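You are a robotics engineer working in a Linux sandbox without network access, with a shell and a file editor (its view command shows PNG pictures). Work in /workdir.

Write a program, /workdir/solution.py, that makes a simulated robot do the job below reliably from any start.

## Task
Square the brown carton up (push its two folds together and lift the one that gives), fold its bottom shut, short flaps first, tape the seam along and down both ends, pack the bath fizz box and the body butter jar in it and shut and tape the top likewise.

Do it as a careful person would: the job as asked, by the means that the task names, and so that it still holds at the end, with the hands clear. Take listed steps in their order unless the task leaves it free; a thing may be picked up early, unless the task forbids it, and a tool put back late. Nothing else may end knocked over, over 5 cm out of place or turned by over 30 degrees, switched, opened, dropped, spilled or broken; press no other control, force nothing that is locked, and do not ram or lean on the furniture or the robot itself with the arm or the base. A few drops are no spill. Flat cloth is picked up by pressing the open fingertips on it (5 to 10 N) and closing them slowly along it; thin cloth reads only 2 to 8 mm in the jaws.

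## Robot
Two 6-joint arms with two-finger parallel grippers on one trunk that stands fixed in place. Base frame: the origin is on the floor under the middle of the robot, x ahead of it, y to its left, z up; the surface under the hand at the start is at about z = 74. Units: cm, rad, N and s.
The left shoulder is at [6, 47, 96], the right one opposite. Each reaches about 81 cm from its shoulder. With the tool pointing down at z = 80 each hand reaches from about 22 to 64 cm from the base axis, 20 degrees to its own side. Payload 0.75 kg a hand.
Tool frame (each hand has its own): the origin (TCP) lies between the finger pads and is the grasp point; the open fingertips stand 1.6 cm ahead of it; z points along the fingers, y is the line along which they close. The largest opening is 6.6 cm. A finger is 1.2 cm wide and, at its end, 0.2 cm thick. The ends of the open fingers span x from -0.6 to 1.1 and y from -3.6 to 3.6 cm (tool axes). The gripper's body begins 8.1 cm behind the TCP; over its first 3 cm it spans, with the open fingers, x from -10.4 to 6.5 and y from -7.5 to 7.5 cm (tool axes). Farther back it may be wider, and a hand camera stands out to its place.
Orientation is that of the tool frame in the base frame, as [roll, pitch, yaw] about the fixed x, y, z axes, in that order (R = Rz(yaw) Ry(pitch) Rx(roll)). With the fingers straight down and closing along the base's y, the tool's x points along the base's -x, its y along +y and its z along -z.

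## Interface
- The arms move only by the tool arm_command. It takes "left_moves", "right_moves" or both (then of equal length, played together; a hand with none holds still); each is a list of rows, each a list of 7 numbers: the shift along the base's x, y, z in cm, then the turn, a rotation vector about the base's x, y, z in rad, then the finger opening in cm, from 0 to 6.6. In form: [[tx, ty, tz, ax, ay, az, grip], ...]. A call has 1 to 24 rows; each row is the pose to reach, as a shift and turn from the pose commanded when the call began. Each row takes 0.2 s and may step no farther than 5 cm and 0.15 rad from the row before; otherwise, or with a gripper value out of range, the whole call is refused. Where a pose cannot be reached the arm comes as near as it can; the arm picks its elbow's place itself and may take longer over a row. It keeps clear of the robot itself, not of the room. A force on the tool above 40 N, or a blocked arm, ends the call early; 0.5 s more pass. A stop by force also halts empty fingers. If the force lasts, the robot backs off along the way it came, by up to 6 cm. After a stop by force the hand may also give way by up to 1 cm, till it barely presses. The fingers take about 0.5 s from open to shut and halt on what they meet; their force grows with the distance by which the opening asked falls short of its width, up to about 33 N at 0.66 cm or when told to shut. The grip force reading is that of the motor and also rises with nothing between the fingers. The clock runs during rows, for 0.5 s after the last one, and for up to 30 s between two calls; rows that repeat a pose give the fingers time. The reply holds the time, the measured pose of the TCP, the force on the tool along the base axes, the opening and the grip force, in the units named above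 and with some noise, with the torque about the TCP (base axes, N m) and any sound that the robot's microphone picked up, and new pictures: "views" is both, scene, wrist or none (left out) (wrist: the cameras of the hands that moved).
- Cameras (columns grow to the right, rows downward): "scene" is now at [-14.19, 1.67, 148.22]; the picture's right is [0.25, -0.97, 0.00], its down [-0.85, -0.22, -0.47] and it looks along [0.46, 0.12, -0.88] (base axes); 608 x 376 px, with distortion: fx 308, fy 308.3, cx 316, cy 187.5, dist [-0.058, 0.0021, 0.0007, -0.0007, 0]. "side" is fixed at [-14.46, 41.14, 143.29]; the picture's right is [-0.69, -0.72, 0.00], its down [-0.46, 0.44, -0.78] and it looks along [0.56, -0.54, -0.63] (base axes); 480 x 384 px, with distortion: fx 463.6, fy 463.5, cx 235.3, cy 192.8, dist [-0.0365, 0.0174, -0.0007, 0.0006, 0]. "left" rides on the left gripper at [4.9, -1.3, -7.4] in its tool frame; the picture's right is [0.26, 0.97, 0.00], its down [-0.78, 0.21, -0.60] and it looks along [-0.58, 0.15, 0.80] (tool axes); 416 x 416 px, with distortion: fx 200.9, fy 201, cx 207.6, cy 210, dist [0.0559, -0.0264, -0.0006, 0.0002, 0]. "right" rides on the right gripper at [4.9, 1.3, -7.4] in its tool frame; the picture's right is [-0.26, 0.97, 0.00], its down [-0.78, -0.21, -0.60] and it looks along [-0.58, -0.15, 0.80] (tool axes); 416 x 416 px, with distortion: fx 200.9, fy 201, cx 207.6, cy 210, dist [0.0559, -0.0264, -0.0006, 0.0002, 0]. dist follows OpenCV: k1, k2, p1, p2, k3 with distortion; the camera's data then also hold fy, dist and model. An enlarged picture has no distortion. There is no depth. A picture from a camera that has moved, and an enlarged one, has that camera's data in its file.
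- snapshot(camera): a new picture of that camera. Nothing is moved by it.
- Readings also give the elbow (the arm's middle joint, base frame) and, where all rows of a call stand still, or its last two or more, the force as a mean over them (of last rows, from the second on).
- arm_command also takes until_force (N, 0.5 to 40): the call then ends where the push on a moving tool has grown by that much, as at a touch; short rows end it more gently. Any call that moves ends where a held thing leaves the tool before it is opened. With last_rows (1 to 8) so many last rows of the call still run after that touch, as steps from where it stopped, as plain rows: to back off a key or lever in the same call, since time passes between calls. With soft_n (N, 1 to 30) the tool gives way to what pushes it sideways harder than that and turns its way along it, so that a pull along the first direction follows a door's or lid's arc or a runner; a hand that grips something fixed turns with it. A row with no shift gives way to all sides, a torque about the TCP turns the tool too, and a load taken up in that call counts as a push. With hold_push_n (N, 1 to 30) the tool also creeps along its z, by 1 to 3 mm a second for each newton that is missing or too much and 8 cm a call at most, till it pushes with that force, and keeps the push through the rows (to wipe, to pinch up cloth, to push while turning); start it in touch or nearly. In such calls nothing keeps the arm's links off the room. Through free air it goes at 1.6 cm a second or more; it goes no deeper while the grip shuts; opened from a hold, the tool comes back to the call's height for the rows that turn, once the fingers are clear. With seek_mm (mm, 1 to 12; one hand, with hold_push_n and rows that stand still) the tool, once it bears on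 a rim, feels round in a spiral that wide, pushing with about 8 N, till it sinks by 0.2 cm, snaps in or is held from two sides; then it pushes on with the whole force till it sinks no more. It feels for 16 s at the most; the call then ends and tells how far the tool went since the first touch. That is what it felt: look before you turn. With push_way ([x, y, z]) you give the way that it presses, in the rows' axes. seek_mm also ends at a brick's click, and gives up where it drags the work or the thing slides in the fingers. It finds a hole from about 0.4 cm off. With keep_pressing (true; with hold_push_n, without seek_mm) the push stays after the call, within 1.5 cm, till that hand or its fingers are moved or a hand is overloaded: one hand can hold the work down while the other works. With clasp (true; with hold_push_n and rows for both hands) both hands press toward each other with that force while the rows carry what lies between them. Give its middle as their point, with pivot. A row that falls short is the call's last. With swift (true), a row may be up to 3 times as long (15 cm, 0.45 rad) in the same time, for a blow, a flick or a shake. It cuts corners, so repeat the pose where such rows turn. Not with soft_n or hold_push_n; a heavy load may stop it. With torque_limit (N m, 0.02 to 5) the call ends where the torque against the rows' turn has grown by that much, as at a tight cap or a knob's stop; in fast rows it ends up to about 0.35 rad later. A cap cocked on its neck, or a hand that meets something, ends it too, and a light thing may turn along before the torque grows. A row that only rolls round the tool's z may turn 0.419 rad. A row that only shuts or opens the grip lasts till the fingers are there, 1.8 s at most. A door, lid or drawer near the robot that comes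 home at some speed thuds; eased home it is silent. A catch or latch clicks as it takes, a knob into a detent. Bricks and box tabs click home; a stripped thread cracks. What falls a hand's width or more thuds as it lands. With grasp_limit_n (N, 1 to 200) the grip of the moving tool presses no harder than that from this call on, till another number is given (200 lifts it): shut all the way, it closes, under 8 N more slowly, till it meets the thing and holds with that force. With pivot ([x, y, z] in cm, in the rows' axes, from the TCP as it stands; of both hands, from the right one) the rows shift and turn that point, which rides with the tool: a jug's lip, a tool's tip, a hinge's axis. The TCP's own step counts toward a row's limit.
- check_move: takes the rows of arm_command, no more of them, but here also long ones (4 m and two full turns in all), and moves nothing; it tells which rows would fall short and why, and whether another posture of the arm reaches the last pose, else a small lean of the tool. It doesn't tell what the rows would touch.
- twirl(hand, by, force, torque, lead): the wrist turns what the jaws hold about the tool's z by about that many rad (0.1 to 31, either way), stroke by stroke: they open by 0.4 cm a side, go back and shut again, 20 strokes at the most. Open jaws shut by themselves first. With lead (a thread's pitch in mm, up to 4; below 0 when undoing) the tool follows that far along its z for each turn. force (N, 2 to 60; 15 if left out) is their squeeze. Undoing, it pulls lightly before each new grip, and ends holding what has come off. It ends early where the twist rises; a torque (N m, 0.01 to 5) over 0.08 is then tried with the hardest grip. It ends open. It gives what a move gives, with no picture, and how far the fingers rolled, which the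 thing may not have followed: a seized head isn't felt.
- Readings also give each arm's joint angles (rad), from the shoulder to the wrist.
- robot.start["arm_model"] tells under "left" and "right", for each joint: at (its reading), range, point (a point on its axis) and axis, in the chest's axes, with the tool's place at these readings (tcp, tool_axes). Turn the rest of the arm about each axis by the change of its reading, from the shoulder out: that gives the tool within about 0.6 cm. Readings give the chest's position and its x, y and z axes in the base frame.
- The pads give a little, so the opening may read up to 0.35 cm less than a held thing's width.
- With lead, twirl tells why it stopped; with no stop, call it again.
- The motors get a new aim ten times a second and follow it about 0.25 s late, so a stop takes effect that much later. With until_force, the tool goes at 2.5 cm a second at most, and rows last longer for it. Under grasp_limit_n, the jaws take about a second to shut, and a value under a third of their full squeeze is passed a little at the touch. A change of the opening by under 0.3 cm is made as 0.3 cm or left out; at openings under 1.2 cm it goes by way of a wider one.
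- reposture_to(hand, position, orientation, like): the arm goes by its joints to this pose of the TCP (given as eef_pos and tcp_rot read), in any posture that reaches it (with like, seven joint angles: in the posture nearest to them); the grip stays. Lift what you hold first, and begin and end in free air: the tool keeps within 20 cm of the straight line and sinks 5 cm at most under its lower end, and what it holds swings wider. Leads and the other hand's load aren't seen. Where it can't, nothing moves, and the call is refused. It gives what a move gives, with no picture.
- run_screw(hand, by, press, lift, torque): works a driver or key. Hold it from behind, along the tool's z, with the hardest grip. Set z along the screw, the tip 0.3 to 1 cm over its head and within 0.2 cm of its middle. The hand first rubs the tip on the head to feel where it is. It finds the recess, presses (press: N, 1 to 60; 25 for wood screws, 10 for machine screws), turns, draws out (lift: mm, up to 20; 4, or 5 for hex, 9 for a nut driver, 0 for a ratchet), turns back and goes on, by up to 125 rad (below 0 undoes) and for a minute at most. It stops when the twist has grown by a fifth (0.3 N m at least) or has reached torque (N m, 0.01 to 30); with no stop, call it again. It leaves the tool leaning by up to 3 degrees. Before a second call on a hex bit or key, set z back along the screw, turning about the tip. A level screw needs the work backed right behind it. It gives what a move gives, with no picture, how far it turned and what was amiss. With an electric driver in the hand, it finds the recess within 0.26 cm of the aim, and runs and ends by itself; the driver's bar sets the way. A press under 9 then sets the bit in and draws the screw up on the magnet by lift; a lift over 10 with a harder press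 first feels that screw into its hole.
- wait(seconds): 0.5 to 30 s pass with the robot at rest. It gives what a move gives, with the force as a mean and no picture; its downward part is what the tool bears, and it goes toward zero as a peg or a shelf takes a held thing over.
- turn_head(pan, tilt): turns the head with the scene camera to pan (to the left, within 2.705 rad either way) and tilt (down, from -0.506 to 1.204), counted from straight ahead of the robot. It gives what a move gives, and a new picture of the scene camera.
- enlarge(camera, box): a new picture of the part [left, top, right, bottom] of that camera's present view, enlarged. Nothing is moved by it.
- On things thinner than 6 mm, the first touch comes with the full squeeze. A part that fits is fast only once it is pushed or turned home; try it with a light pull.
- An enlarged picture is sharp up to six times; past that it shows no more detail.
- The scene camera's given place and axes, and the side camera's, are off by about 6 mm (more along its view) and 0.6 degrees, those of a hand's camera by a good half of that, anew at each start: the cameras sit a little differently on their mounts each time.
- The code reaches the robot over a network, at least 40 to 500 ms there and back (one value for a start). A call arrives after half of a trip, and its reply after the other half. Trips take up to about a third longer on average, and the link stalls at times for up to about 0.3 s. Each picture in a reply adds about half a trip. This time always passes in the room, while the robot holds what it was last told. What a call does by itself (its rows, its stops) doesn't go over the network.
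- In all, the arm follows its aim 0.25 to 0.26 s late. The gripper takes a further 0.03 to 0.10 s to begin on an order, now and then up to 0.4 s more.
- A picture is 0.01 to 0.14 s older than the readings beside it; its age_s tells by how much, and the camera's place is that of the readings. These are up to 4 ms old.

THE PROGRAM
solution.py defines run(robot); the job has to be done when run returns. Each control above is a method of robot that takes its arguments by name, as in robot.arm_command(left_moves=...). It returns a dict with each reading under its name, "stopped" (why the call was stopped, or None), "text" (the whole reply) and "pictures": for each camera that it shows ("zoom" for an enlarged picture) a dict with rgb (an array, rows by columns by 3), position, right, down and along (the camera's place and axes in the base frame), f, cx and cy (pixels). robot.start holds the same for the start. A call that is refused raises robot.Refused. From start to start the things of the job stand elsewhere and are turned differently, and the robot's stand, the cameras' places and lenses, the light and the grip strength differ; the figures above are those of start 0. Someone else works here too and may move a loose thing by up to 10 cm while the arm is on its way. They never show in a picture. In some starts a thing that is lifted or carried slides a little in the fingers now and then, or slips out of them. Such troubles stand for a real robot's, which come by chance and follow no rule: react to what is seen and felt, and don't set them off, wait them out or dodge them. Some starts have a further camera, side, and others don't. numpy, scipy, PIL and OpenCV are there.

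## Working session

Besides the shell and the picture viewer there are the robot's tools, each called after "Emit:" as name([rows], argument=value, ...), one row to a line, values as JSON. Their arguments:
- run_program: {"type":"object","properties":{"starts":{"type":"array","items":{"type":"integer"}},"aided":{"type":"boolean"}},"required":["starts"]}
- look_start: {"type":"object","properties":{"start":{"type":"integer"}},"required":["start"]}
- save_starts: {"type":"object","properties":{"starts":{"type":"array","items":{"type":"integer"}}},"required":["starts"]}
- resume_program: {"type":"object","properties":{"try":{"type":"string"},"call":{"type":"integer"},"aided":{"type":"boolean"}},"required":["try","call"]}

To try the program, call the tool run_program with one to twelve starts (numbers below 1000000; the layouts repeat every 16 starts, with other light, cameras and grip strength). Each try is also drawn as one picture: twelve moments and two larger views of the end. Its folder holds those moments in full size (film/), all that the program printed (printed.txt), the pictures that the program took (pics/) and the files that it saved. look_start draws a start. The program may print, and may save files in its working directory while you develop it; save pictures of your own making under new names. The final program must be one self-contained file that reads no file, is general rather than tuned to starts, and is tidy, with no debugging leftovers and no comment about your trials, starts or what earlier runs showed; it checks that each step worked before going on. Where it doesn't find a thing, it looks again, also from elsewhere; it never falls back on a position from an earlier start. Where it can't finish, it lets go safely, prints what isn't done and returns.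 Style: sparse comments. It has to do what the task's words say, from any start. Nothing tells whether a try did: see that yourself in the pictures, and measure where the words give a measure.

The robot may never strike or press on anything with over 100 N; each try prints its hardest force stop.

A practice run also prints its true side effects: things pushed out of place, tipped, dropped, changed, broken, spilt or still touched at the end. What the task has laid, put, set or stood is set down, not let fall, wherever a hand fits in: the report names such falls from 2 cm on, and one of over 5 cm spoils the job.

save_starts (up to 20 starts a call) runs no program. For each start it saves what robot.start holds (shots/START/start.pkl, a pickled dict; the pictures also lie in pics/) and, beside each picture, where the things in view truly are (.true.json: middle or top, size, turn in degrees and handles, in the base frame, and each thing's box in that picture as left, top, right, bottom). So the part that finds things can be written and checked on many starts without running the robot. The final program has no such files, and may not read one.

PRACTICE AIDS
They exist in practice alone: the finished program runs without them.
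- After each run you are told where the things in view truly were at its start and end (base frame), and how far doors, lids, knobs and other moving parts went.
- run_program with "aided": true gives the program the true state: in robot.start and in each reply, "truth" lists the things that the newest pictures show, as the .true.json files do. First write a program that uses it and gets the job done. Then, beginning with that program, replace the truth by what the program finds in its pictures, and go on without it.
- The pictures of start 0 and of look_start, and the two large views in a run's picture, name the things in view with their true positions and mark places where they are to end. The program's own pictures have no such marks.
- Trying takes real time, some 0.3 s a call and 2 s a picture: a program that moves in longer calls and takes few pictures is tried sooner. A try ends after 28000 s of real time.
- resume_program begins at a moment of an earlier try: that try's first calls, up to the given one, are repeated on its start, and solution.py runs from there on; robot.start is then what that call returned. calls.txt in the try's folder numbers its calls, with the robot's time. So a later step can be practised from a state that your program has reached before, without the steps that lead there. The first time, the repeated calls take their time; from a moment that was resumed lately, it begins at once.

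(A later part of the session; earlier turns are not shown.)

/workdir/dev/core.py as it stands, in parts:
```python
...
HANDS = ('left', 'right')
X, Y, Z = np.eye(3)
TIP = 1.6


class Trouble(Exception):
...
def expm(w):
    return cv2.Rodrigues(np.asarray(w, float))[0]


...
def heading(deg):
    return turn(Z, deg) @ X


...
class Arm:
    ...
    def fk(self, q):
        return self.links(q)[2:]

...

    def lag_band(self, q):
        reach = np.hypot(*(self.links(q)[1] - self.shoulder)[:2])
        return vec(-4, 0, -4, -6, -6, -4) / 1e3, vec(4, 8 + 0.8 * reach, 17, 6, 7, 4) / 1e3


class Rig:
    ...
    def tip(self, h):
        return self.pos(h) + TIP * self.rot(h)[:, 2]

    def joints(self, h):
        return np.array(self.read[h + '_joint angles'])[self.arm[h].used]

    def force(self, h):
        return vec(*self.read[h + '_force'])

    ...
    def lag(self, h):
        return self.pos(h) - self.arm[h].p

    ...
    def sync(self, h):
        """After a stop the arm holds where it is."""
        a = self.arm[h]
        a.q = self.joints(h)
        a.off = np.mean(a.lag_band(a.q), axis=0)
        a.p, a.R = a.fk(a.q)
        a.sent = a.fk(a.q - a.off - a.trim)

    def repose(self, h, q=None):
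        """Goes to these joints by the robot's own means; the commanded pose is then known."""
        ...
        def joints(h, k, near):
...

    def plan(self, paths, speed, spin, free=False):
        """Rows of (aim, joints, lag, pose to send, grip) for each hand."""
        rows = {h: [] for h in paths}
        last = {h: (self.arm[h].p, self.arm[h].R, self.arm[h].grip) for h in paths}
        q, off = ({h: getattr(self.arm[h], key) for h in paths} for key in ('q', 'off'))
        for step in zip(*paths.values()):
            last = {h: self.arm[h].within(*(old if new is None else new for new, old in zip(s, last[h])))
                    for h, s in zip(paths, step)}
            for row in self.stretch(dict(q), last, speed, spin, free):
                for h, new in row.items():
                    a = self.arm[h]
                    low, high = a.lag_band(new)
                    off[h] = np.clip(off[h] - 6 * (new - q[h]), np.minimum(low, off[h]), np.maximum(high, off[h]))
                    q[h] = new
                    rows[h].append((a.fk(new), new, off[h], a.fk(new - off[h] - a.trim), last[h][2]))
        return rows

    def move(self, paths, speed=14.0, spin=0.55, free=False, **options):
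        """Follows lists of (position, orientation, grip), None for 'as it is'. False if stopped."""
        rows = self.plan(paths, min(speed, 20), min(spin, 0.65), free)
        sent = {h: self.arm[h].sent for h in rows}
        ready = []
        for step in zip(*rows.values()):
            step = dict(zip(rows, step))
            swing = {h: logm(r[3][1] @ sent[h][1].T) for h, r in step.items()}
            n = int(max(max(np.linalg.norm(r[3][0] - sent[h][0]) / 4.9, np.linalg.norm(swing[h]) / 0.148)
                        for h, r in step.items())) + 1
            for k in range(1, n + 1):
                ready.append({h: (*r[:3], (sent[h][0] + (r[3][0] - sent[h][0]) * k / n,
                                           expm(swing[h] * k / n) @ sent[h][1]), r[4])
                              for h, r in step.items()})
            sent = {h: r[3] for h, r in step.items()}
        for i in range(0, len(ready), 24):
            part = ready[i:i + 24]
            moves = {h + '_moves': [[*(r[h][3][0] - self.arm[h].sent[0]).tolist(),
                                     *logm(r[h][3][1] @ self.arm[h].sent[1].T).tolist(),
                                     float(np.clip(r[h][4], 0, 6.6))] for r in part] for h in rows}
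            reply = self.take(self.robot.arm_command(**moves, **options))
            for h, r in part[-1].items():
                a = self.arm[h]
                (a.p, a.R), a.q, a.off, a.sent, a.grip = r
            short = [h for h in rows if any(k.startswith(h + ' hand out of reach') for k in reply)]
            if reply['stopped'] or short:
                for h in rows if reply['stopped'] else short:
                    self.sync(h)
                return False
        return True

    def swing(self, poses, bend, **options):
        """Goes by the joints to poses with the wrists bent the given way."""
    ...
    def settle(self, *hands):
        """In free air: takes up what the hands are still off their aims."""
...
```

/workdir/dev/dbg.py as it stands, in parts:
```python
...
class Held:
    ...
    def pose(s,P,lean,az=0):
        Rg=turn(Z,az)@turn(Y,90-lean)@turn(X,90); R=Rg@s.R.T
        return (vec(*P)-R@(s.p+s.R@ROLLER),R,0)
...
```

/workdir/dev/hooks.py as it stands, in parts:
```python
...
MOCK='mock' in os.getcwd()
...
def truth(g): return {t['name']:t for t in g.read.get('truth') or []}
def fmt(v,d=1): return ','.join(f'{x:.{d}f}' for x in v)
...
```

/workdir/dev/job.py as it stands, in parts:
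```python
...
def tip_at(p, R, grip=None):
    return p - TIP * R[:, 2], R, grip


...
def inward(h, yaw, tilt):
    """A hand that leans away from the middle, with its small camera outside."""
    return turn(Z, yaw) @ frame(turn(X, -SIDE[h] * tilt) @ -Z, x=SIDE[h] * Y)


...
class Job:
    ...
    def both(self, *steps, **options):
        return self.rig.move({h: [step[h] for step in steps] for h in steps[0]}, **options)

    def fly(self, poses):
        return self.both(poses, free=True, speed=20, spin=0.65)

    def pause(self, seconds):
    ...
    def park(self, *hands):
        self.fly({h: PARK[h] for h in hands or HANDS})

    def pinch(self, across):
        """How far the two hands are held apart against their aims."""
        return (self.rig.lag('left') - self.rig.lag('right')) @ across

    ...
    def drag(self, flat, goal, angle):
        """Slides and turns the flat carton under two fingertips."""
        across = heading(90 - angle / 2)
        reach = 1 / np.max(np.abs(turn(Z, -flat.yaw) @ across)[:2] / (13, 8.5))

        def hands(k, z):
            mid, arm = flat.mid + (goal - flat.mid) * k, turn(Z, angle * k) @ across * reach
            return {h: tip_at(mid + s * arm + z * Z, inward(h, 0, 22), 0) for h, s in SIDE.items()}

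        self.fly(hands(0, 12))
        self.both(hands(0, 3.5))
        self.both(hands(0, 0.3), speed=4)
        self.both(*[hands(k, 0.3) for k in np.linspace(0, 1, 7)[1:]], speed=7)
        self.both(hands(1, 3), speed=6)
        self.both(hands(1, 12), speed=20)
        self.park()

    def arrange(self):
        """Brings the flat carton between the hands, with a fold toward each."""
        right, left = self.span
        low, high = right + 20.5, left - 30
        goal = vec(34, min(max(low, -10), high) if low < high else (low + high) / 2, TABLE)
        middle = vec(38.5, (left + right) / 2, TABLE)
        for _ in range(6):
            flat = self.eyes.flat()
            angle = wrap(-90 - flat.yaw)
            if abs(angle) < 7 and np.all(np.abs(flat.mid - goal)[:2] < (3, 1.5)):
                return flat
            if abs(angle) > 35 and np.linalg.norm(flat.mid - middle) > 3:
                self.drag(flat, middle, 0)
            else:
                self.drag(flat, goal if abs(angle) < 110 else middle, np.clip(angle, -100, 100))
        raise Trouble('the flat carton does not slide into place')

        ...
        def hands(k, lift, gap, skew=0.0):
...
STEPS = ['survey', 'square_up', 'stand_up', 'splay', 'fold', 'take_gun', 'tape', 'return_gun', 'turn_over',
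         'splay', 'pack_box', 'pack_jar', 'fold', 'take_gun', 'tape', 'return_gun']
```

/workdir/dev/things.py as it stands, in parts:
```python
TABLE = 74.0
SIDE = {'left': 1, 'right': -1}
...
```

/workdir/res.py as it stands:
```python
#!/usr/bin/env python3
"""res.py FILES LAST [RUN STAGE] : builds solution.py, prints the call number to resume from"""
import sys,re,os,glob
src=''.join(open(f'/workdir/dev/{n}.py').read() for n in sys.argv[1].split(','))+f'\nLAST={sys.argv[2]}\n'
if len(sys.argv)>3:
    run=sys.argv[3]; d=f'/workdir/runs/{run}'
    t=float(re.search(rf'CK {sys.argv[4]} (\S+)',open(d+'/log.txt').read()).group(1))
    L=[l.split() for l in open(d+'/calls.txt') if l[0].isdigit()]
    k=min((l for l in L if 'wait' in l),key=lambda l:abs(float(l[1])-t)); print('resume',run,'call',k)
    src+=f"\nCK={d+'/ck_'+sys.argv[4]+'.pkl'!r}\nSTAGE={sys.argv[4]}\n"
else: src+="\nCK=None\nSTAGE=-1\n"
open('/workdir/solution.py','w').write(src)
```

```bash
cd /workdir && for s in 8 0 1 6 14; do echo "== $s"; grep -E "open_up:(20|3[0-9])" runs/046_start$s/log.txt | head -8 | cut -c9-170; done
```

```text
== 8
20 t=84 c=36.6,-15.8,76.2 y7 th=9 e1z=0.04 | l 34.2,2.2,74.9 e=0.1,-0.0,0.1 F=-1,0,4 | r 36.9,-33.5,77.7 e=0.1,0.0,-0.0 F=0,-4,0  STOP row 2 (left hand): the forc
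30 t=86 c=36.4,-15.4,77.3 y8 th=23 e1z=-0.00 | l 34.2,2.1,74.9 e=0.1,0.5,0.6 F=-9,20,24 | r 36.7,-32.7,79.9 e=0.3,-0.6,-0.1 F=-1,-10,-7 
31 t=88 c=36.5,-15.1,81.6 y7 th=53 e1z=-0.24 | l 34.4,1.1,80.0 e=0.2,0.7,-0.6 F=-1,5,-6 | r 36.6,-31.3,83.3 e=0.2,-0.3,0.1 F=-2,-7,-5 
32 t=91 c=36.4,-15.2,88.0 y10 th=106 e1z=-0.65 | l 34.8,-3.8,88.7 e=0.2,0.4,0.1 F=0,4,-4 | r 36.4,-26.6,87.2 e=0.3,-0.1,0.8 F=-5,-9,4 
33 t=93 c=36.8,-15.1,90.3 y14 th=135 e1z=-0.82 pitch=-2 | l 35.1,-7.6,92.4 e=0.3,0.5,-0.3 F=-11,23,5 | r 36.6,-22.6,88.3 e=0.8,-0.3,0.9 F=-8,-18,19 
35 t=106 c=37.1,-15.4,89.8 y15 th=120 e1z=-0.86 | l 34.9,-6.3,93.0 e=-0.0,0.0,0.0 F=2,-1,4 | r 37.2,-24.1,86.7 e=0.1,0.1,0.0 F=2,-5,-3  STOP row 6 (right hand): t
37 t=108 c=35.7,-12.5,81.8 y12 th=84 e1z=-0.00 | l 34.3,-0.3,92.4 e=-0.2,-0.0,-0.6 F=10,-13,-1 | r 37.1,-27.9,88.8 e=-0.3,0.3,0.2 F=-1,0,-8 
39 t=110 c=35.7,-12.5,81.8 y12 th=84 e1z=-0.00 | l 34.1,2.8,100.6 e=-0.2,0.1,-0.4 F=0,-1,-7 | r 37.3,-31.0,110.9 e=-0.3,0.2,0.3 F=0,2,-7 
== 0
20 t=54 c=34.7,-14.3,76.2 y0 th=14 e1z=-0.00 | l 34.7,3.7,74.5 e=0.6,1.2,-0.1 F=-12,32,19 | r 35.5,-32.3,77.8 e=0.3,-1.2,-0.2 F=-1,-20,-4 
30 t=55 c=34.8,-14.0,77.2 y0 th=22 e1z=-0.00 | l 34.8,3.7,74.5 e=0.6,0.6,0.1 F=7,2,8 | r 35.5,-31.7,79.8 e=0.4,-1.0,-0.1 F=-2,-16,-5 
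31 t=57 c=34.7,-13.7,81.6 y0 th=52 e1z=-0.27 | l 34.6,2.7,80.0 e=0.4,0.8,-0.6 F=-2,10,-6 | r 35.4,-30.0,83.2 e=0.3,-0.5,0.0 F=-1,-9,-4 
32 t=60 c=34.6,-13.8,88.2 y1 th=106 e1z=-0.69 | l 34.5,-2.4,88.7 e=0.1,0.3,0.2 F=1,3,-5 | r 35.5,-25.1,87.5 e=0.5,-0.2,1.1 F=-1,-8,5 
33 t=62 c=34.7,-13.6,90.5 y1 th=135 e1z=-0.86 | l 34.5,-6.1,92.1 e=0.0,0.6,-0.5 F=-10,22,1 | r 35.6,-21.2,88.8 e=0.7,-0.3,1.4 F=-16,-21,25 
35 t=74 c=34.7,-13.4,90.3 y0 th=128 e1z=-0.89 | l 34.3,-5.1,92.8 e=0.0,0.0,-0.0 F=-4,6,0 | r 35.5,-21.8,87.8 e=0.0,0.0,0.0 F=-2,-2,-4  STOP row 4 (right hand): th
37 t=76 c=30.2,-8.9,81.8 y-5 th=80 e1z=0.00 | l 34.2,0.7,92.2 e=0.1,-0.1,-0.7 F=8,-11,-2 | r 35.8,-25.6,90.3 e=0.2,0.2,0.5 F=9,4,-4 
39 t=78 c=30.2,-8.9,81.8 y-5 th=80 e1z=0.00 | l 34.1,3.7,100.6 e=0.1,-0.2,-0.3 F=-0,-1,-7 | r 35.9,-28.9,112.4 e=0.2,-0.1,0.7 F=0,1,-6 
== 1
== 6
20 t=59 c=34.8,-22.7,75.0 y-2 th=2 e1z=0.02 | l 35.2,-3.8,74.8 e=-0.1,-0.1,0.0 F=7,-9,3 | r 34.7,-41.3,74.8 e=-0.0,0.0,-0.0 F=-4,0,4  STOP row 4 (left hand): the 
30 t=62 c=34.8,-22.4,77.3 y-1 th=2 e1z=0.15 | l 35.2,-3.7,74.8 e=1.0,1.1,0.4 F=9,6,8 | r 34.9,-40.7,79.6 e=0.5,-2.0,-0.3 F=-5,-30,-4 
31 t=64 c=34.4,-21.1,79.0 y-1 th=2 e1z=0.24 | l 34.7,-2.8,74.8 e=-0.0,0.0,-0.0 F=5,-8,-0 | r 34.5,-38.9,83.0 e=-0.0,-0.0,-0.0 F=-4,-1,-0  STOP row 7 (left hand): 
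32 t=66 c=34.5,-20.7,79.8 y-0 th=2 e1z=0.27 | l 34.4,-2.6,75.0 e=0.0,0.0,-0.0 F=2,-1,0 | r 35.1,-38.3,84.4 e=0.1,0.0,-0.0 F=-3,-0,1  STOP row 10 (left hand): the 
33 t=69 c=35.2,-20.2,80.4 y-2 th=2 e1z=0.30 pitch=-2 | l 35.3,-2.3,75.2 e=-0.1,0.0,-0.1 F=7,-8,-0 | r 35.4,-37.7,85.5 e=0.0,-0.0,0.0 F=-2,-0,-1  STOP row 10 (left
35 t=88 c=35.1,-21.3,74.7 y-1 th=2 e1z=-0.03 | l 33.8,-14.0,93.9 e=-0.5,0.5,-0.6 F=-13,22,-5 | r 35.2,-29.1,75.5 e=0.8,0.0,0.4 F=-7,-2,22 
37 t=90 c=35.1,-21.2,74.7 y-1 th=2 e1z=0.00 | l 33.8,-8.0,94.5 e=-0.5,0.4,-0.0 F=11,-17,2 | r 34.1,-33.3,76.6 e=-0.2,-0.1,-0.4 F=4,0,-9 
39 t=92 c=35.1,-21.2,74.7 y-1 th=2 e1z=0.00 | l 33.8,-4.8,102.8 e=-0.5,0.6,0.4 F=1,-1,-6 | r 34.3,-36.3,99.0 e=-0.1,-0.1,-0.1 F=-1,2,-8 
== 14
20 t=36 c=33.9,-22.7,76.2 y-2 th=14 e1z=-0.00 | l 34.9,-4.9,74.4 e=0.8,1.1,-0.1 F=-13,30,11 | r 34.1,-40.7,77.5 e=0.1,-1.1,-0.3 F=-3,-13,-7 
30 t=37 c=34.2,-22.1,77.4 y-2 th=24 e1z=-0.00 | l 34.9,-4.7,74.5 e=0.9,0.7,0.1 F=11,-11,-5 | r 34.5,-39.7,79.9 e=0.4,-0.6,-0.0 F=-1,-6,-8 
31 t=39 c=34.0,-21.9,82.0 y-2 th=55 e1z=-0.28 | l 34.7,-5.7,80.3 e=0.7,0.8,-0.3 F=0,3,-8 | r 34.2,-38.2,83.1 e=0.2,-0.2,-0.1 F=-1,-3,-9 
32 t=42 c=34.0,-22.2,88.0 y-1 th=104 e1z=-0.69 | l 34.5,-10.8,88.6 e=0.4,0.4,0.0 F=1,0,-6 | r 34.5,-33.9,86.7 e=0.5,-0.4,0.3 F=0,-4,-4 
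33 t=44 c=34.4,-22.2,90.5 y-1 th=135 e1z=-0.87 | l 34.7,-14.6,92.3 e=0.6,0.5,-0.3 F=-12,26,-2 | r 34.8,-29.7,87.9 e=0.7,-0.3,0.5 F=-7,-10,13 
35 t=58 c=34.7,-22.8,85.7 y2 th=97 e1z=-1.00 | l 34.3,-14.8,94.6 e=0.2,0.3,0.2 F=-12,20,-4 | r 34.6,-30.0,74.9 e=0.5,-0.3,-0.1 F=-8,-2,7 
37 t=60 c=34.6,-22.7,84.8 y1 th=90 e1z=-1.00 | l 34.6,-8.7,94.7 e=0.5,0.3,0.2 F=11,-18,0 | r 34.0,-33.8,76.8 e=-0.0,-0.1,-0.2 F=5,1,-11 
39 t=62 c=34.6,-22.7,84.8 y1 th=90 e1z=-1.00 | l 34.5,-5.7,102.9 e=0.4,0.4,0.4 F=0,-1,-6 | r 34.1,-36.9,99.1 e=0.0,-0.2,0.1 F=1,1,-8 
```

```bash
cd /workdir && python3 - <<'EOF'
s=open('dev/core.py').read()
s=s.replace("""TIP = 1.6
""","""TIP = 1.6
STIFFNESS = np.array([130, 300, 400, 45, 80, 30]) * 100
""")
s=s.replace("""    def lag_band(self, q):""","""    def flex(self, q, load):
        \"\"\"How far the joints give while the fingertips push with this force.\"\"\"
        if not load.any():
            return 0
        tips = np.array([p + TIP * R[:, 2] for p, R in map(self.fk, q + np.eye(7, 6) / 1e4)])
        return 1e4 * (tips[:6] - tips[6]) @ load / STIFFNESS

    def lag_band(self, q):""")
s=s.replace("""        a.q = self.joints(h)
        a.off = np.mean""","""        a.q, a.load = self.joints(h), np.zeros(3)
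        a.off = np.mean""")
s=s.replace("""    def plan(self, paths, speed, spin, free=False):
        \"\"\"Rows of (aim, joints, lag, pose to send, grip) for each hand.\"\"\"""","""    def plan(self, paths, speed, spin, free, loads):
        \"\"\"Rows of (aim, joints, lag, pose to send, grip) for each hand.\"\"\"""")
s=s.replace("""                    rows[h].append((a.fk(new), new, off[h], a.fk(new - off[h] - a.trim), last[h][2]))
        return rows

    def move(self, paths, speed=14.0, spin=0.55, free=False, **options):
        \"\"\"Follows lists of (position, orientation, grip), None for 'as it is'. False if stopped.\"\"\"
        rows = self.plan(paths, min(speed, 20), min(spin, 0.65), free)
""","""                    rows[h].append((new, off[h], last[h][2]))
        for h, track in rows.items():
            a = self.arm[h]
            ramp = np.linspace(a.load, loads.get(h, a.load), len(track) + 1)[1:]
            rows[h] = [(a.fk(q), q, off, a.fk(q - off - a.trim + a.flex(q, load)), grip, load)
                       for (q, off, grip), load in zip(track, ramp)]
        return rows

    def move(self, paths, speed=14.0, spin=0.55, free=False, loads=None, **options):
        \"\"\"Follows lists of (position, orientation, grip), None for 'as it is'. False if stopped.\"\"\"
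        rows = self.plan(paths, min(speed, 20), min(spin, 0.65), free, loads or {})
""")
s=s.replace("""expm(swing[h] * k / n) @ sent[h][1]), r[4])""","""expm(swing[h] * k / n) @ sent[h][1]), *r[4:])""")
s=s.replace("(a.p, a.R), a.q, a.off, a.sent, a.grip = r","(a.p, a.R), a.q, a.off, a.sent, a.grip, a.load = r")
s=s.replace("Rows of (aim, joints, lag, pose to send, grip)","Rows of (aim, joints, lag, pose to send, grip, load)")
open('dev/core.py','w').write(s)

s=open('dev/job.py').read()
s=s.replace("""        return self.both(poses, free=True, speed=20, spin=0.65)
""","""        \"\"\"Through free air; an arm that ends far off has lost its commanded pose.\"\"\"
        for _ in range(2):
            self.both(poses, free=True, speed=20, spin=0.65)
            lost = [h for h in poses if self.rig.read['stopped'] or np.linalg.norm(self.rig.lag(h)) > 1.2]
            if not lost:
                return
            for h in lost:
                self.rig.repose(h)
""")
a=s.index("        self.fly(hands(0, 12))"); b=s.index("    def arrange")
s=s[:a]+"""        self.fly(hands(0, 12))
        self.both(hands(0, 2.5))
        press = dict(hold_push_n=4, push_way=[0, 0, -1])
        self.both(*[hands(0, 2.5)] * 10, **press)
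        self.both(*[hands(k, 2.5) for k in np.linspace(0, 1, 7)[1:]], speed=7, **press)
        self.both(hands(1, 6), speed=6)
        self.both(hands(1, 14), speed=20)
        self.park()

"""+s[b:]
open('dev/job.py','w').write(s)
EOF
cat > dev/x1.py <<'EOF'

def probe(self):
    rig=self.rig
    def wall():
        T=truth(rig)
        return T['brown carton left wall']['now'] if 'brown carton left wall' in T else 180-T['brown carton back wall']['now']
    for tl,tr,dl,dr,F in TRIES:
        flat=self.arrange(); yaw=flat.yaw+90; V=heading(yaw+90); tilt={'left':tl,'right':tr}
        def folds(y,z):
            return {h: tip_at(flat.mid+SIDE[h]*y[h]*V+z[h]*Z,inward(h,yaw,tilt[h]),0) for h in HANDS}
        D=lambda v:{h:v for h in HANDS}
        y=D(20.0)
        if rig.tip('left')[2]>90: self.fly(folds(y,D(12)))
        self.both(folds(y,D(2))); rig.settle(*HANDS); z=D(1.5); floor={}
        while len(floor)<2 and min(z.values())>-2:
            was={h:rig.tip(h)[2] for h in HANDS}
            z={h:z[h]-0.25*(h not in floor) for h in HANDS}
            self.both(folds(y,z),speed=2)
            for h in HANDS:
                if h not in floor and (was[h]-rig.tip(h)[2]<0.06 and rig.lag(h)[2]>0.1 or MOCK): floor[h]=rig.tip(h)[2]-TABLE
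        z={'left':floor['left']+dl,'right':floor['right']+dr}
        y=D(18.9); self.both(folds(y,z),speed=2)
        push={h:-SIDE[h]*V*F for h in HANDS}
        y=D(18.4)
        for _ in range(5):
            self.both(folds(y,z),speed=2,loads=push); self.both(folds(y,z))
            c=-self.pinch(V)/2
            if c<0.12: break
            y={h:y[h]-c for h in HANDS}
        d0=np.linalg.norm(rig.tip('left')-rig.tip('right')); zz=[rig.tip(h)[2]-TABLE-floor[h] for h in HANDS]; f=(rig.force('left')-rig.force('right'))@V/2
        ok=self.both(folds(y,{**z,'right':z['right']+1.8}),speed=1.5); th=wall(); d1=np.linalg.norm(rig.tip('left')-rig.tip('right'))
        print(tl,tr,dl,dr,F,'floor',fmt(floor.values(),2),'dz',fmt(zz,2),f'f={f:.0f} d={d0:.2f} {d1-d0:.2f} TH',th,'' if ok else 'STOP')
        self.both(folds(y,z),speed=2,loads={h:v/4 for h,v in push.items()})
        self.both(folds(D(20),{h:z[h]+0.3 for h in HANDS}),speed=3,loads={h:0*V for h in HANDS})
        self.both(folds(D(20),D(2)))
TRIES=[(21,46,0,0,15),(21,46,0,0,10),(21,46,0,0,7),(21,46,0,0,20),(12,46,0,0,15),(30,46,0,0,15),(21,38,0,0,15),(21,54,0,0,15),(21,22,0,0.4,15),(21,22,0,0.2,15),(21,22,0,0.6,15),(21,46,0.2,0,15),(21,46,0,0.2,15),(21,46,0,0,15)]
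Job.probe=probe; STEPS=['survey','probe']
EOF
./res.py core,things,stub,job,hooks,x1 99; python3 dev/mock.py 7 | tail -4
```

```text
21 46 0 0 15 floor -0.02,0.42 dz 0.04,-0.26 f=-0 d=18.16 -3.78 TH 2.0 
calls 295 clock 424
left qmin [ 0.26 -0.08  1.28 -0.01  0.43 -1.74] qmax [1.04 0.88 1.99 1.04 1.6  0.89]
right qmin [-0.39 -0.41  0.71 -2.83 -1.66 -0.39] qmax [ 0.97  0.69  2.38 -0.05  1.68  2.08]
```

Emit:
run_program(starts=[7], aided=true)

```text
start 7: the program ran to its end; ended at 72 s after 47 calls; force stops 14, the hardest at 40 N; side effects: order gun is still touched; picture: runs/048_start7/film.png
truly, at the start (base frame, cm): brown carton middle [36.2, 8.2, 74.2], turned -105.0 degrees; bath fizz box middle [46.1, 31.9, 77.4], turned -83.0 degrees; brown carton inside top [32.6, 9.1, 81.8], turned -105.0 degrees; body butter jar middle [37.0, 31.3, 77.6], turned -86.0 degrees; brown carton back wall middle [32.4, -6.3, 75.1], turned to 178.0 degrees (shut 90.0, open 0.0); brown carton back top flap middle [40.3, -8.4, 75.1], turned to 0.0 degrees (shut 90.0, open 0.0); brown carton back bottom flap middle [24.5, -4.3, 75.1], turned to 0.0 degrees (shut 90.0, open 0.0); brown carton left wall middle [36.9, 11.1, 74.8], turned to 2.0 degrees (shut 90.0, open 0.0); brown carton front top flap middle [44.0, 6.1, 74.2], turned to 0.0 degrees (shut 90.0, open 0.0); brown carton left top flap middle [44.4, 9.1, 74.8], turned to 0.0 degrees (shut 90.0, open 0.0); brown carton front bottom flap middle [28.3, 10.2, 74.2], turned to 0.0 degrees (shut 90.0, open 0.0); brown carton left bottom flap middle [29.4, 13.0, 74.8], turned to 0.0 degrees (shut 90.0, open 0.0); order board middle [41.3, 31.6, 74.4], turned -86.0 degrees; carton leaflet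 middle [69.9, 0.7, 87.3], turned -85.0 degrees; red tape gun middle [41.0, -38.0, 76.9], turned 10.0 degrees
truly, at the end (base frame, cm): brown carton middle [34.6, -1.5, 74.2], turned -90.0 degrees; bath fizz box middle [46.1, 31.9, 77.4], turned -83.0 degrees; brown carton inside top [30.9, -1.5, 81.8], turned -90.0 degrees; body butter jar middle [37.0, 31.3, 77.6], turned -86.0 degrees; brown carton left wall middle [34.6, 1.5, 74.8], turned to 2.0 degrees (shut 90.0, open 0.0); red tape gun middle [41.8, -37.7, 77.3], turned 8.0 degrees; brown carton right wall middle [34.5, -19.6, 74.4], turned to 2.0 degrees (shut 90.0, open 0.0); brown carton right top flap middle [42.2, -19.6, 74.4], turned to 0.0 degrees (shut 90.0, open 0.0); brown carton left top flap middle [42.4, 1.4, 74.8], turned to 0.0 degrees (shut 90.0, open 0.0); brown carton left bottom flap middle [26.9, 1.5, 74.8], turned to 0.0 degrees (shut 90.0, open 0.0); brown carton back wall middle [34.5, -16.5, 75.1], turned to 178.0 degrees (shut 90.0, open 0.0); brown carton right bottom flap middle [26.8, -19.5, 74.4], turned to 0.0 degrees (shut 90.0, open 0.0); brown carton back top flap middle [42.7, -16.6, 75.1], turned to 0.0 degrees (shut 90.0, open 0.0); brown carton front top flap middle [42.7, -1.6, 74.2], turned to 0.0 degrees (shut 90.0, open 0.0); brown carton front bottom flap middle [26.5, -1.5, 74.2], turned to 0.0 degrees (shut 90.0, open 0.0); brown carton back bottom flap middle [26.4, -16.5, 75.1], turned to 0.0 degrees (shut 90.0, open 0.0)
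truly, parts that move: brown carton back wall turns from 90 (shut) to 0 (open) degrees: 178 at the start, 178 to 178 on the way, 178 at the end; brown carton back top flap turns from 90 (shut) to 0 (open) degrees: 0 at the start, 0 to 0 on the way, 0 at the end; brown carton back bottom flap turns from 90 (shut) to 0 (open) degrees: 0 at the start, 0 to 0 on the way, 0 at the end; brown carton left wall turns from 90 (shut) to 0 (open) degrees: 2 at the start, 2 to 2 on the way, 2 at the end; brown carton front top flap turns from 90 (shut) to 0 (open) degrees: 0 at the start, 0 to 0 on the way, 0 at the end; brown carton left top flap turns from 90 (shut) to 0 (open) degrees: 0 at the start, 0 to 0 on the way, 0 at the end; brown carton front bottom flap turns from 90 (shut) to 0 (open) degrees: 0 at the start, 0 to 0 on the way, 0 at the end; brown carton left bottom flap turns from 90 (shut) to 0 (open) degrees: 0 at the start, 0 to 0 on the way, 0 at the end
FAILED in probe KeyError('left')
```

```bash
cd /workdir && sed -n '/== 1/,$p' runs/048_start7/log.txt | head -16 | cut -c1-210; python3 - <<'EOF'
from PIL import Image
import glob
f=sorted(glob.glob('/workdir/runs/048_start7/film/*'))[-1]; im=Image.open(f); print(im.size); im.crop((330,110,640,330)).resize((930,660),Image.LANCZOS).save('/tmp/m.png')
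EOF
```

```text
== 1 probe
drag:9 t=26 c=34.3,0.9,74.6 y-15 th=2 e1z=0.00 | l 35.9,14.0,85.9 e=-0.1,0.1,-0.1 F=2,-1,6 | r 32.7,-12.1,86.1 e=0.1,0.0,0.1 F=-7,-7,2 
drag:10 t=27 c=34.3,0.9,74.6 y-15 th=2 e1z=0.00 | l 35.9,14.0,76.4 e=-0.0,0.1,-0.1 F=2,-3,4 | r 32.5,-12.1,76.5 e=-0.1,0.0,-0.0 F=3,1,4 
drag:12 t=30 c=34.3,0.9,74.7 y-15 th=2 e1z=-0.01 | l 36.0,14.1,75.2 e=0.0,0.2,-1.3 F=1,-1,7 | r 32.5,-12.0,75.4 e=-0.1,0.1,-1.1 F=3,1,8 
drag:13 t=33 c=34.6,-8.8,74.7 y0 th=2 e1z=-0.04 | l 32.8,3.0,75.6 e=0.4,0.0,-0.9 F=-6,13,10 | r 36.4,-22.0,75.3 e=0.7,1.0,-1.2 F=7,10,6 
drag:14 t=34 c=34.6,-9.0,74.6 y-0 th=2 e1z=0.00 | l 32.3,3.0,78.7 e=-0.1,-0.0,-1.3 F=-1,1,-8 | r 36.1,-22.9,77.5 e=0.5,0.1,-2.5 F=4,2,-8 
drag:15 t=35 c=34.6,-9.0,74.6 y-0 th=2 e1z=0.00 | l 32.1,3.0,86.8 e=-0.2,-0.0,-1.2 F=-2,1,-7 | r 35.8,-23.1,85.4 e=0.1,-0.1,-2.6 F=-3,-0,-8 
drag:16 t=39 c=34.6,-9.0,74.6 y-0 th=2 e1z=0.00 | l 28.0,20.1,104.7 e=0.0,0.1,-0.7 F=3,-4,-2 | r 28.0,-28.7,103.0 e=-0.0,-0.2,-2.5 F=0,2,-7 
drag:16 t=41 c=34.6,-9.0,74.6 y-0 th=2 e1z=0.00 | l 28.0,20.1,104.7 e=0.0,0.1,-0.7 F=3,-5,-2 | r 28.0,-28.5,105.4 e=0.0,-0.0,-0.0 F=-7,-5,-7 
probe:11 t=45 c=34.6,-9.0,74.6 y-0 th=2 e1z=0.00 | l 34.6,11.1,84.4 e=-0.0,0.1,-1.6 F=1,-2,5 | r 34.5,-29.1,86.0 e=0.1,-0.1,-0.0 F=2,0,4 
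probe:11 t=46 c=34.6,-9.0,74.6 y-0 th=2 e1z=0.00 | l 34.7,11.0,86.0 e=0.0,-0.0,0.0 F=-0,1,-8 | r 34.5,-29.1,85.9 e=0.1,-0.1,-0.1 F=4,1,5 
probe:12 t=48 c=34.6,-9.0,74.6 y-0 th=2 e1z=0.00 | l 34.6,11.1,75.8 e=-0.1,0.1,-0.2 F=3,-1,5 | r 34.8,-29.1,76.2 e=0.4,-0.1,0.2 F=-13,-3,17 
probe:12 t=49 c=34.6,-9.0,74.6 y-0 th=2 e1z=0.00 | l 34.5,10.9,75.8 e=-0.1,-0.1,-0.2 F=-7,7,3 | r 34.7,-29.1,76.1 e=0.2,-0.1,0.1 F=7,-4,18 
probe:16 t=51 c=34.6,-9.0,74.6 y-0 th=2 e1z=0.00 | l 34.5,10.9,75.1 e=-0.0,-0.0,-0.0 F=-4,3,0 | r 35.0,-28.9,76.1 e=0.0,0.0,-0.0 F=2,-1,7  STOP row 2 (right hand): the force on the tool passed its limit at 40 N
probe:16 t=53 c=34.6,-9.0,74.6 y-0 th=2 e1z=0.00 | l 34.7,11.1,74.7 e=-0.0,0.0,-0.1 F=-1,2,-1 | r 35.3,-29.0,76.1 e=0.0,0.0,0.0 F=1,-3,8  STOP row 4 (right hand): the force on the tool passed its limit at 40 N 
probe:16 t=54 c=34.6,-9.0,74.6 y-0 th=2 e1z=0.00 | l 34.5,11.0,74.6 e=-0.0,0.0,-0.1 F=0,-1,0 | r 35.3,-28.9,76.2 e=0.0,-0.0,-0.0 F=1,-3,7  STOP row 4 (right hand): the force on the tool passed its limit at 40 N
(640, 400)
```

View /tmp/m.png

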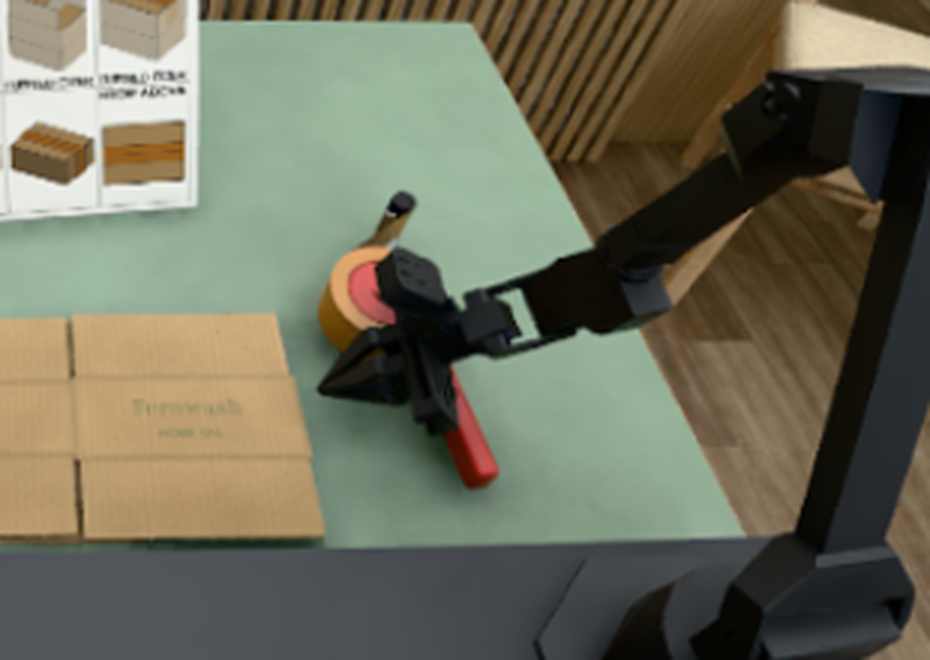

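```bash
cd /workdir && python3 - <<'EOF'
s=open('dev/job.py').read()
s=s.replace("""        self.both(hands(1, 14), speed=20)
        self.park()
""","""        for h in HANDS:
            self.rig.repose(h)
        self.both(hands(1, 14), speed=20)
        self.park()
""")
open('dev/job.py','w').write(s)
s=open('dev/x1.py').read()
s=s[:s.index('TRIES=[')]+"""TRIES=[(21,22,0,0.4,15),(21,22,0,0.2,15),(21,22,0,0.6,15),(21,22,0,0.4,10),(21,22,0,0.4,20),(12,22,0,0.4,15),(5,22,0,0.4,15),(21,22,0.2,0.4,15),(12,12,0,0.6,15),(12,12,0,0.4,15),(12,12,0,0.8,15),(21,22,0,0,15),(12,22,0,0.2,15),(12,22,0,0.6,15),(21,22,0,0.4,7),(21,22,0,0.4,15)]
Job.probe=probe; STEPS=['survey','probe']
"""
s=s.replace("self.both(folds(y,z),speed=2)\n            for h","assert self.both(folds(y,z),speed=2)\n            for h")
open('dev/x1.py','w').write(s)
EOF
./res.py core,things,stub,job,hooks,x1 99; python3 dev/mock.py 7 | tail -3
```

```text
calls 335 clock 482
left qmin [ 0.26 -0.08  1.1  -0.01  0.47 -1.38] qmax [1.06 0.91 1.94 0.61 1.6  0.89]
right qmin [-0.39 -0.41  0.71 -2.83 -1.66 -0.39] qmax [ 0.97  0.69  2.35 -0.05  1.68  2.08]
```

Emit:
run_program(starts=[12], aided=true)

```text
start 12: the program ran to its end; ended at 493 s after 396 calls; force stops 11, the hardest at 40 N; side effects: none; picture: runs/049_start12/film.png
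truly, at the start (base frame, cm): brown carton middle [34.7, -2.0, 74.2], turned -87.0 degrees; bath fizz box middle [46.5, 24.6, 77.4], turned -86.0 degrees; brown carton inside top [31.0, -2.2, 81.8], turned -87.0 degrees; body butter jar middle [37.4, 24.4, 77.6], turned -89.0 degrees; order board middle [41.7, 24.5, 74.4], turned -89.0 degrees; brown carton left bottom flap middle [26.9, 0.6, 74.8], turned to 0.0 degrees (shut 90.0, open 0.0); brown carton front bottom flap middle [26.6, -2.4, 74.2], turned to 0.0 degrees (shut 90.0, open 0.0); brown carton left wall middle [34.6, 1.0, 74.8], turned to 2.0 degrees (shut 90.0, open 0.0); brown carton back bottom flap middle [27.4, -17.4, 75.1], turned to 0.0 degrees (shut 90.0, open 0.0); brown carton back wall middle [35.6, -16.9, 75.1], turned to 178.0 degrees (shut 90.0, open 0.0); brown carton left top flap middle [42.3, 1.5, 74.8], turned to 0.0 degrees (shut 90.0, open 0.0); brown carton front top flap middle [42.9, -1.5, 74.2], turned to 0.0 degrees (shut 90.0, open 0.0); brown carton back top flap middle [43.7, -16.5, 75.1], turned to 0.0 degrees (shut 90.0, open 0.0)
truly, at the end (base frame, cm): brown carton middle [35.8, -4.1, 74.2], turned -91.0 degrees; bath fizz box middle [46.5, 24.6, 77.4], turned -86.0 degrees; brown carton inside top [32.1, -4.1, 81.8], turned -91.0 degrees; body butter jar middle [37.4, 24.4, 77.6], turned -89.0 degrees; brown carton right wall middle [35.5, -22.2, 74.4], turned to 2.0 degrees (shut 90.0, open 0.0); brown carton left wall middle [35.9, -1.1, 74.8], turned to 2.0 degrees (shut 90.0, open 0.0); brown carton right bottom flap middle [27.7, -22.0, 74.4], turned to 0.0 degrees (shut 90.0, open 0.0); red tape gun middle [41.0, -43.0, 76.9], turned 10.0 degrees;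 brown carton left bottom flap middle [28.2, -1.0, 74.8], turned to 0.1 degrees (shut 90.0, open 0.0); brown carton left top flap middle [43.7, -1.3, 74.8], turned to 0.1 degrees (shut 90.0, open 0.0); brown carton right top flap middle [43.2, -22.3, 74.4], turned to 0.0 degrees (shut 90.0, open 0.0); brown carton back wall middle [35.5, -19.1, 75.1], turned to 178.0 degrees (shut 90.0, open 0.0); brown carton back bottom flap middle [27.4, -18.9, 75.1], turned to 0.1 degrees (shut 90.0, open 0.0); brown carton front bottom flap middle [27.7, -4.0, 74.2], turned to 0.0 degrees (shut 90.0, open 0.0); brown carton back top flap middle [43.7, -19.3, 75.1], turned to 0.1 degrees (shut 90.0, open 0.0); brown carton front top flap middle [44.0, -4.3, 74.2], turned to 0.0 degrees (shut 90.0, open 0.0)
truly, parts that move: brown carton left bottom flap turns from 90 (shut) to 0 (open) degrees: 0 at the start, 0 to 0.1 on the way, 0.1 at the end; brown carton front bottom flap turns from 90 (shut) to 0 (open) degrees: 0 at the start, 0 to 0 on the way, 0 at the end; brown carton left wall turns from 90 (shut) to 0 (open) degrees: 2 at the start, 2 to 9.5 on the way, 2 at the end; brown carton back bottom flap turns from 90 (shut) to 0 (open) degrees: 0 at the start, 0 to 0.1 on the way, 0.1 at the end; brown carton back wall turns from 90 (shut) to 0 (open) degrees: 178 at the start, 170.5 to 178 on the way, 178 at the end; brown carton left top flap turns from 90 (shut) to 0 (open) degrees: 0 at the start, 0 to 0.1 on the way, 0.1 at the end; brown carton front top flap turns from 90 (shut) to 0 (open) degrees: 0 at the start, 0 to 0 on the way, 0 at the end; brown carton back top flap turns from 90 (shut) to 0 (open) degrees: 0 at the start, 0 to 0.1 on the way, 0.1 at the end
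21 22 0 0.4 15 floor 0.16,0.40 dz 1.50,0.95 f=11 d=19.25 -3.71 TH 2.0 
21 22 0 0.2 15 floor 0.38,0.14 dz 0.04,0.03 f=6 d=36.18 0.15 TH 2.0 
21 22 0 0.6 15 floor 0.40,0.14 dz 0.28,0.78 f=12 d=35.42 -0.10 TH 2.0 
21 22 0 0.4 10 floor 0.37,0.12 dz 0.06,0.44 f=25 d=36.04 -0.11 TH 8.8 
21 22 0 0.4 20 floor 0.42,0.16 dz -0.04,0.36 f=10 d=36.09 -0.05 TH 2.0 
12 22 0 0.4 15 floor 0.26,0.14 dz 0.12,0.40 f=31 d=36.07 -0.12 TH 9.5 
5 22 0 0.4 15 floor 0.16,0.14 dz 0.02,0.42 f=-2 d=36.23 0.01 TH 2.0 
21 22 0.2 0.4 15 floor 0.39,0.13 dz 0.03,0.34 f=28 d=36.00 -0.12 TH 9.2 
12 12 0 0.6 15 floor 0.12,0.25 dz 0.11,0.39 f=-1 d=35.98 -0.03 TH 2.0 
12 12 0 0.4 15 floor 0.26,0.08 dz 0.09,0.19 f=10 d=35.94 -0.07 TH 2.0 
12 12 0 0.8 15 floor 0.26,0.08 dz 1.15,2.17 f=28 d=14.80 -0.02 TH 2.0 STOP
21 22 0 0 15 floor 0.41,0.13 dz -0.02,0.02 f=5 d=36.16 0.07 TH 2.0 
12 22 0 0.2 15 floor 0.23,0.12 dz 0.19,0.29 f=29 d=36.14 -0.14 TH 7.9 
12 22 0 0.6 15 floor 0.25,0.14 dz 0.35,0.84 f=12 d=35.61 0.00 TH 2.0 
21 22 0 0.4 7 floor 0.41,0.13 dz 0.00,0.36 f=19 d=36.07 -0.13 TH 8.9 
21 22 0 0.4 15 floor 0.38,0.15 dz 0.04,0.43 f=31 d=36.03 -0.12 TH 9.3
```

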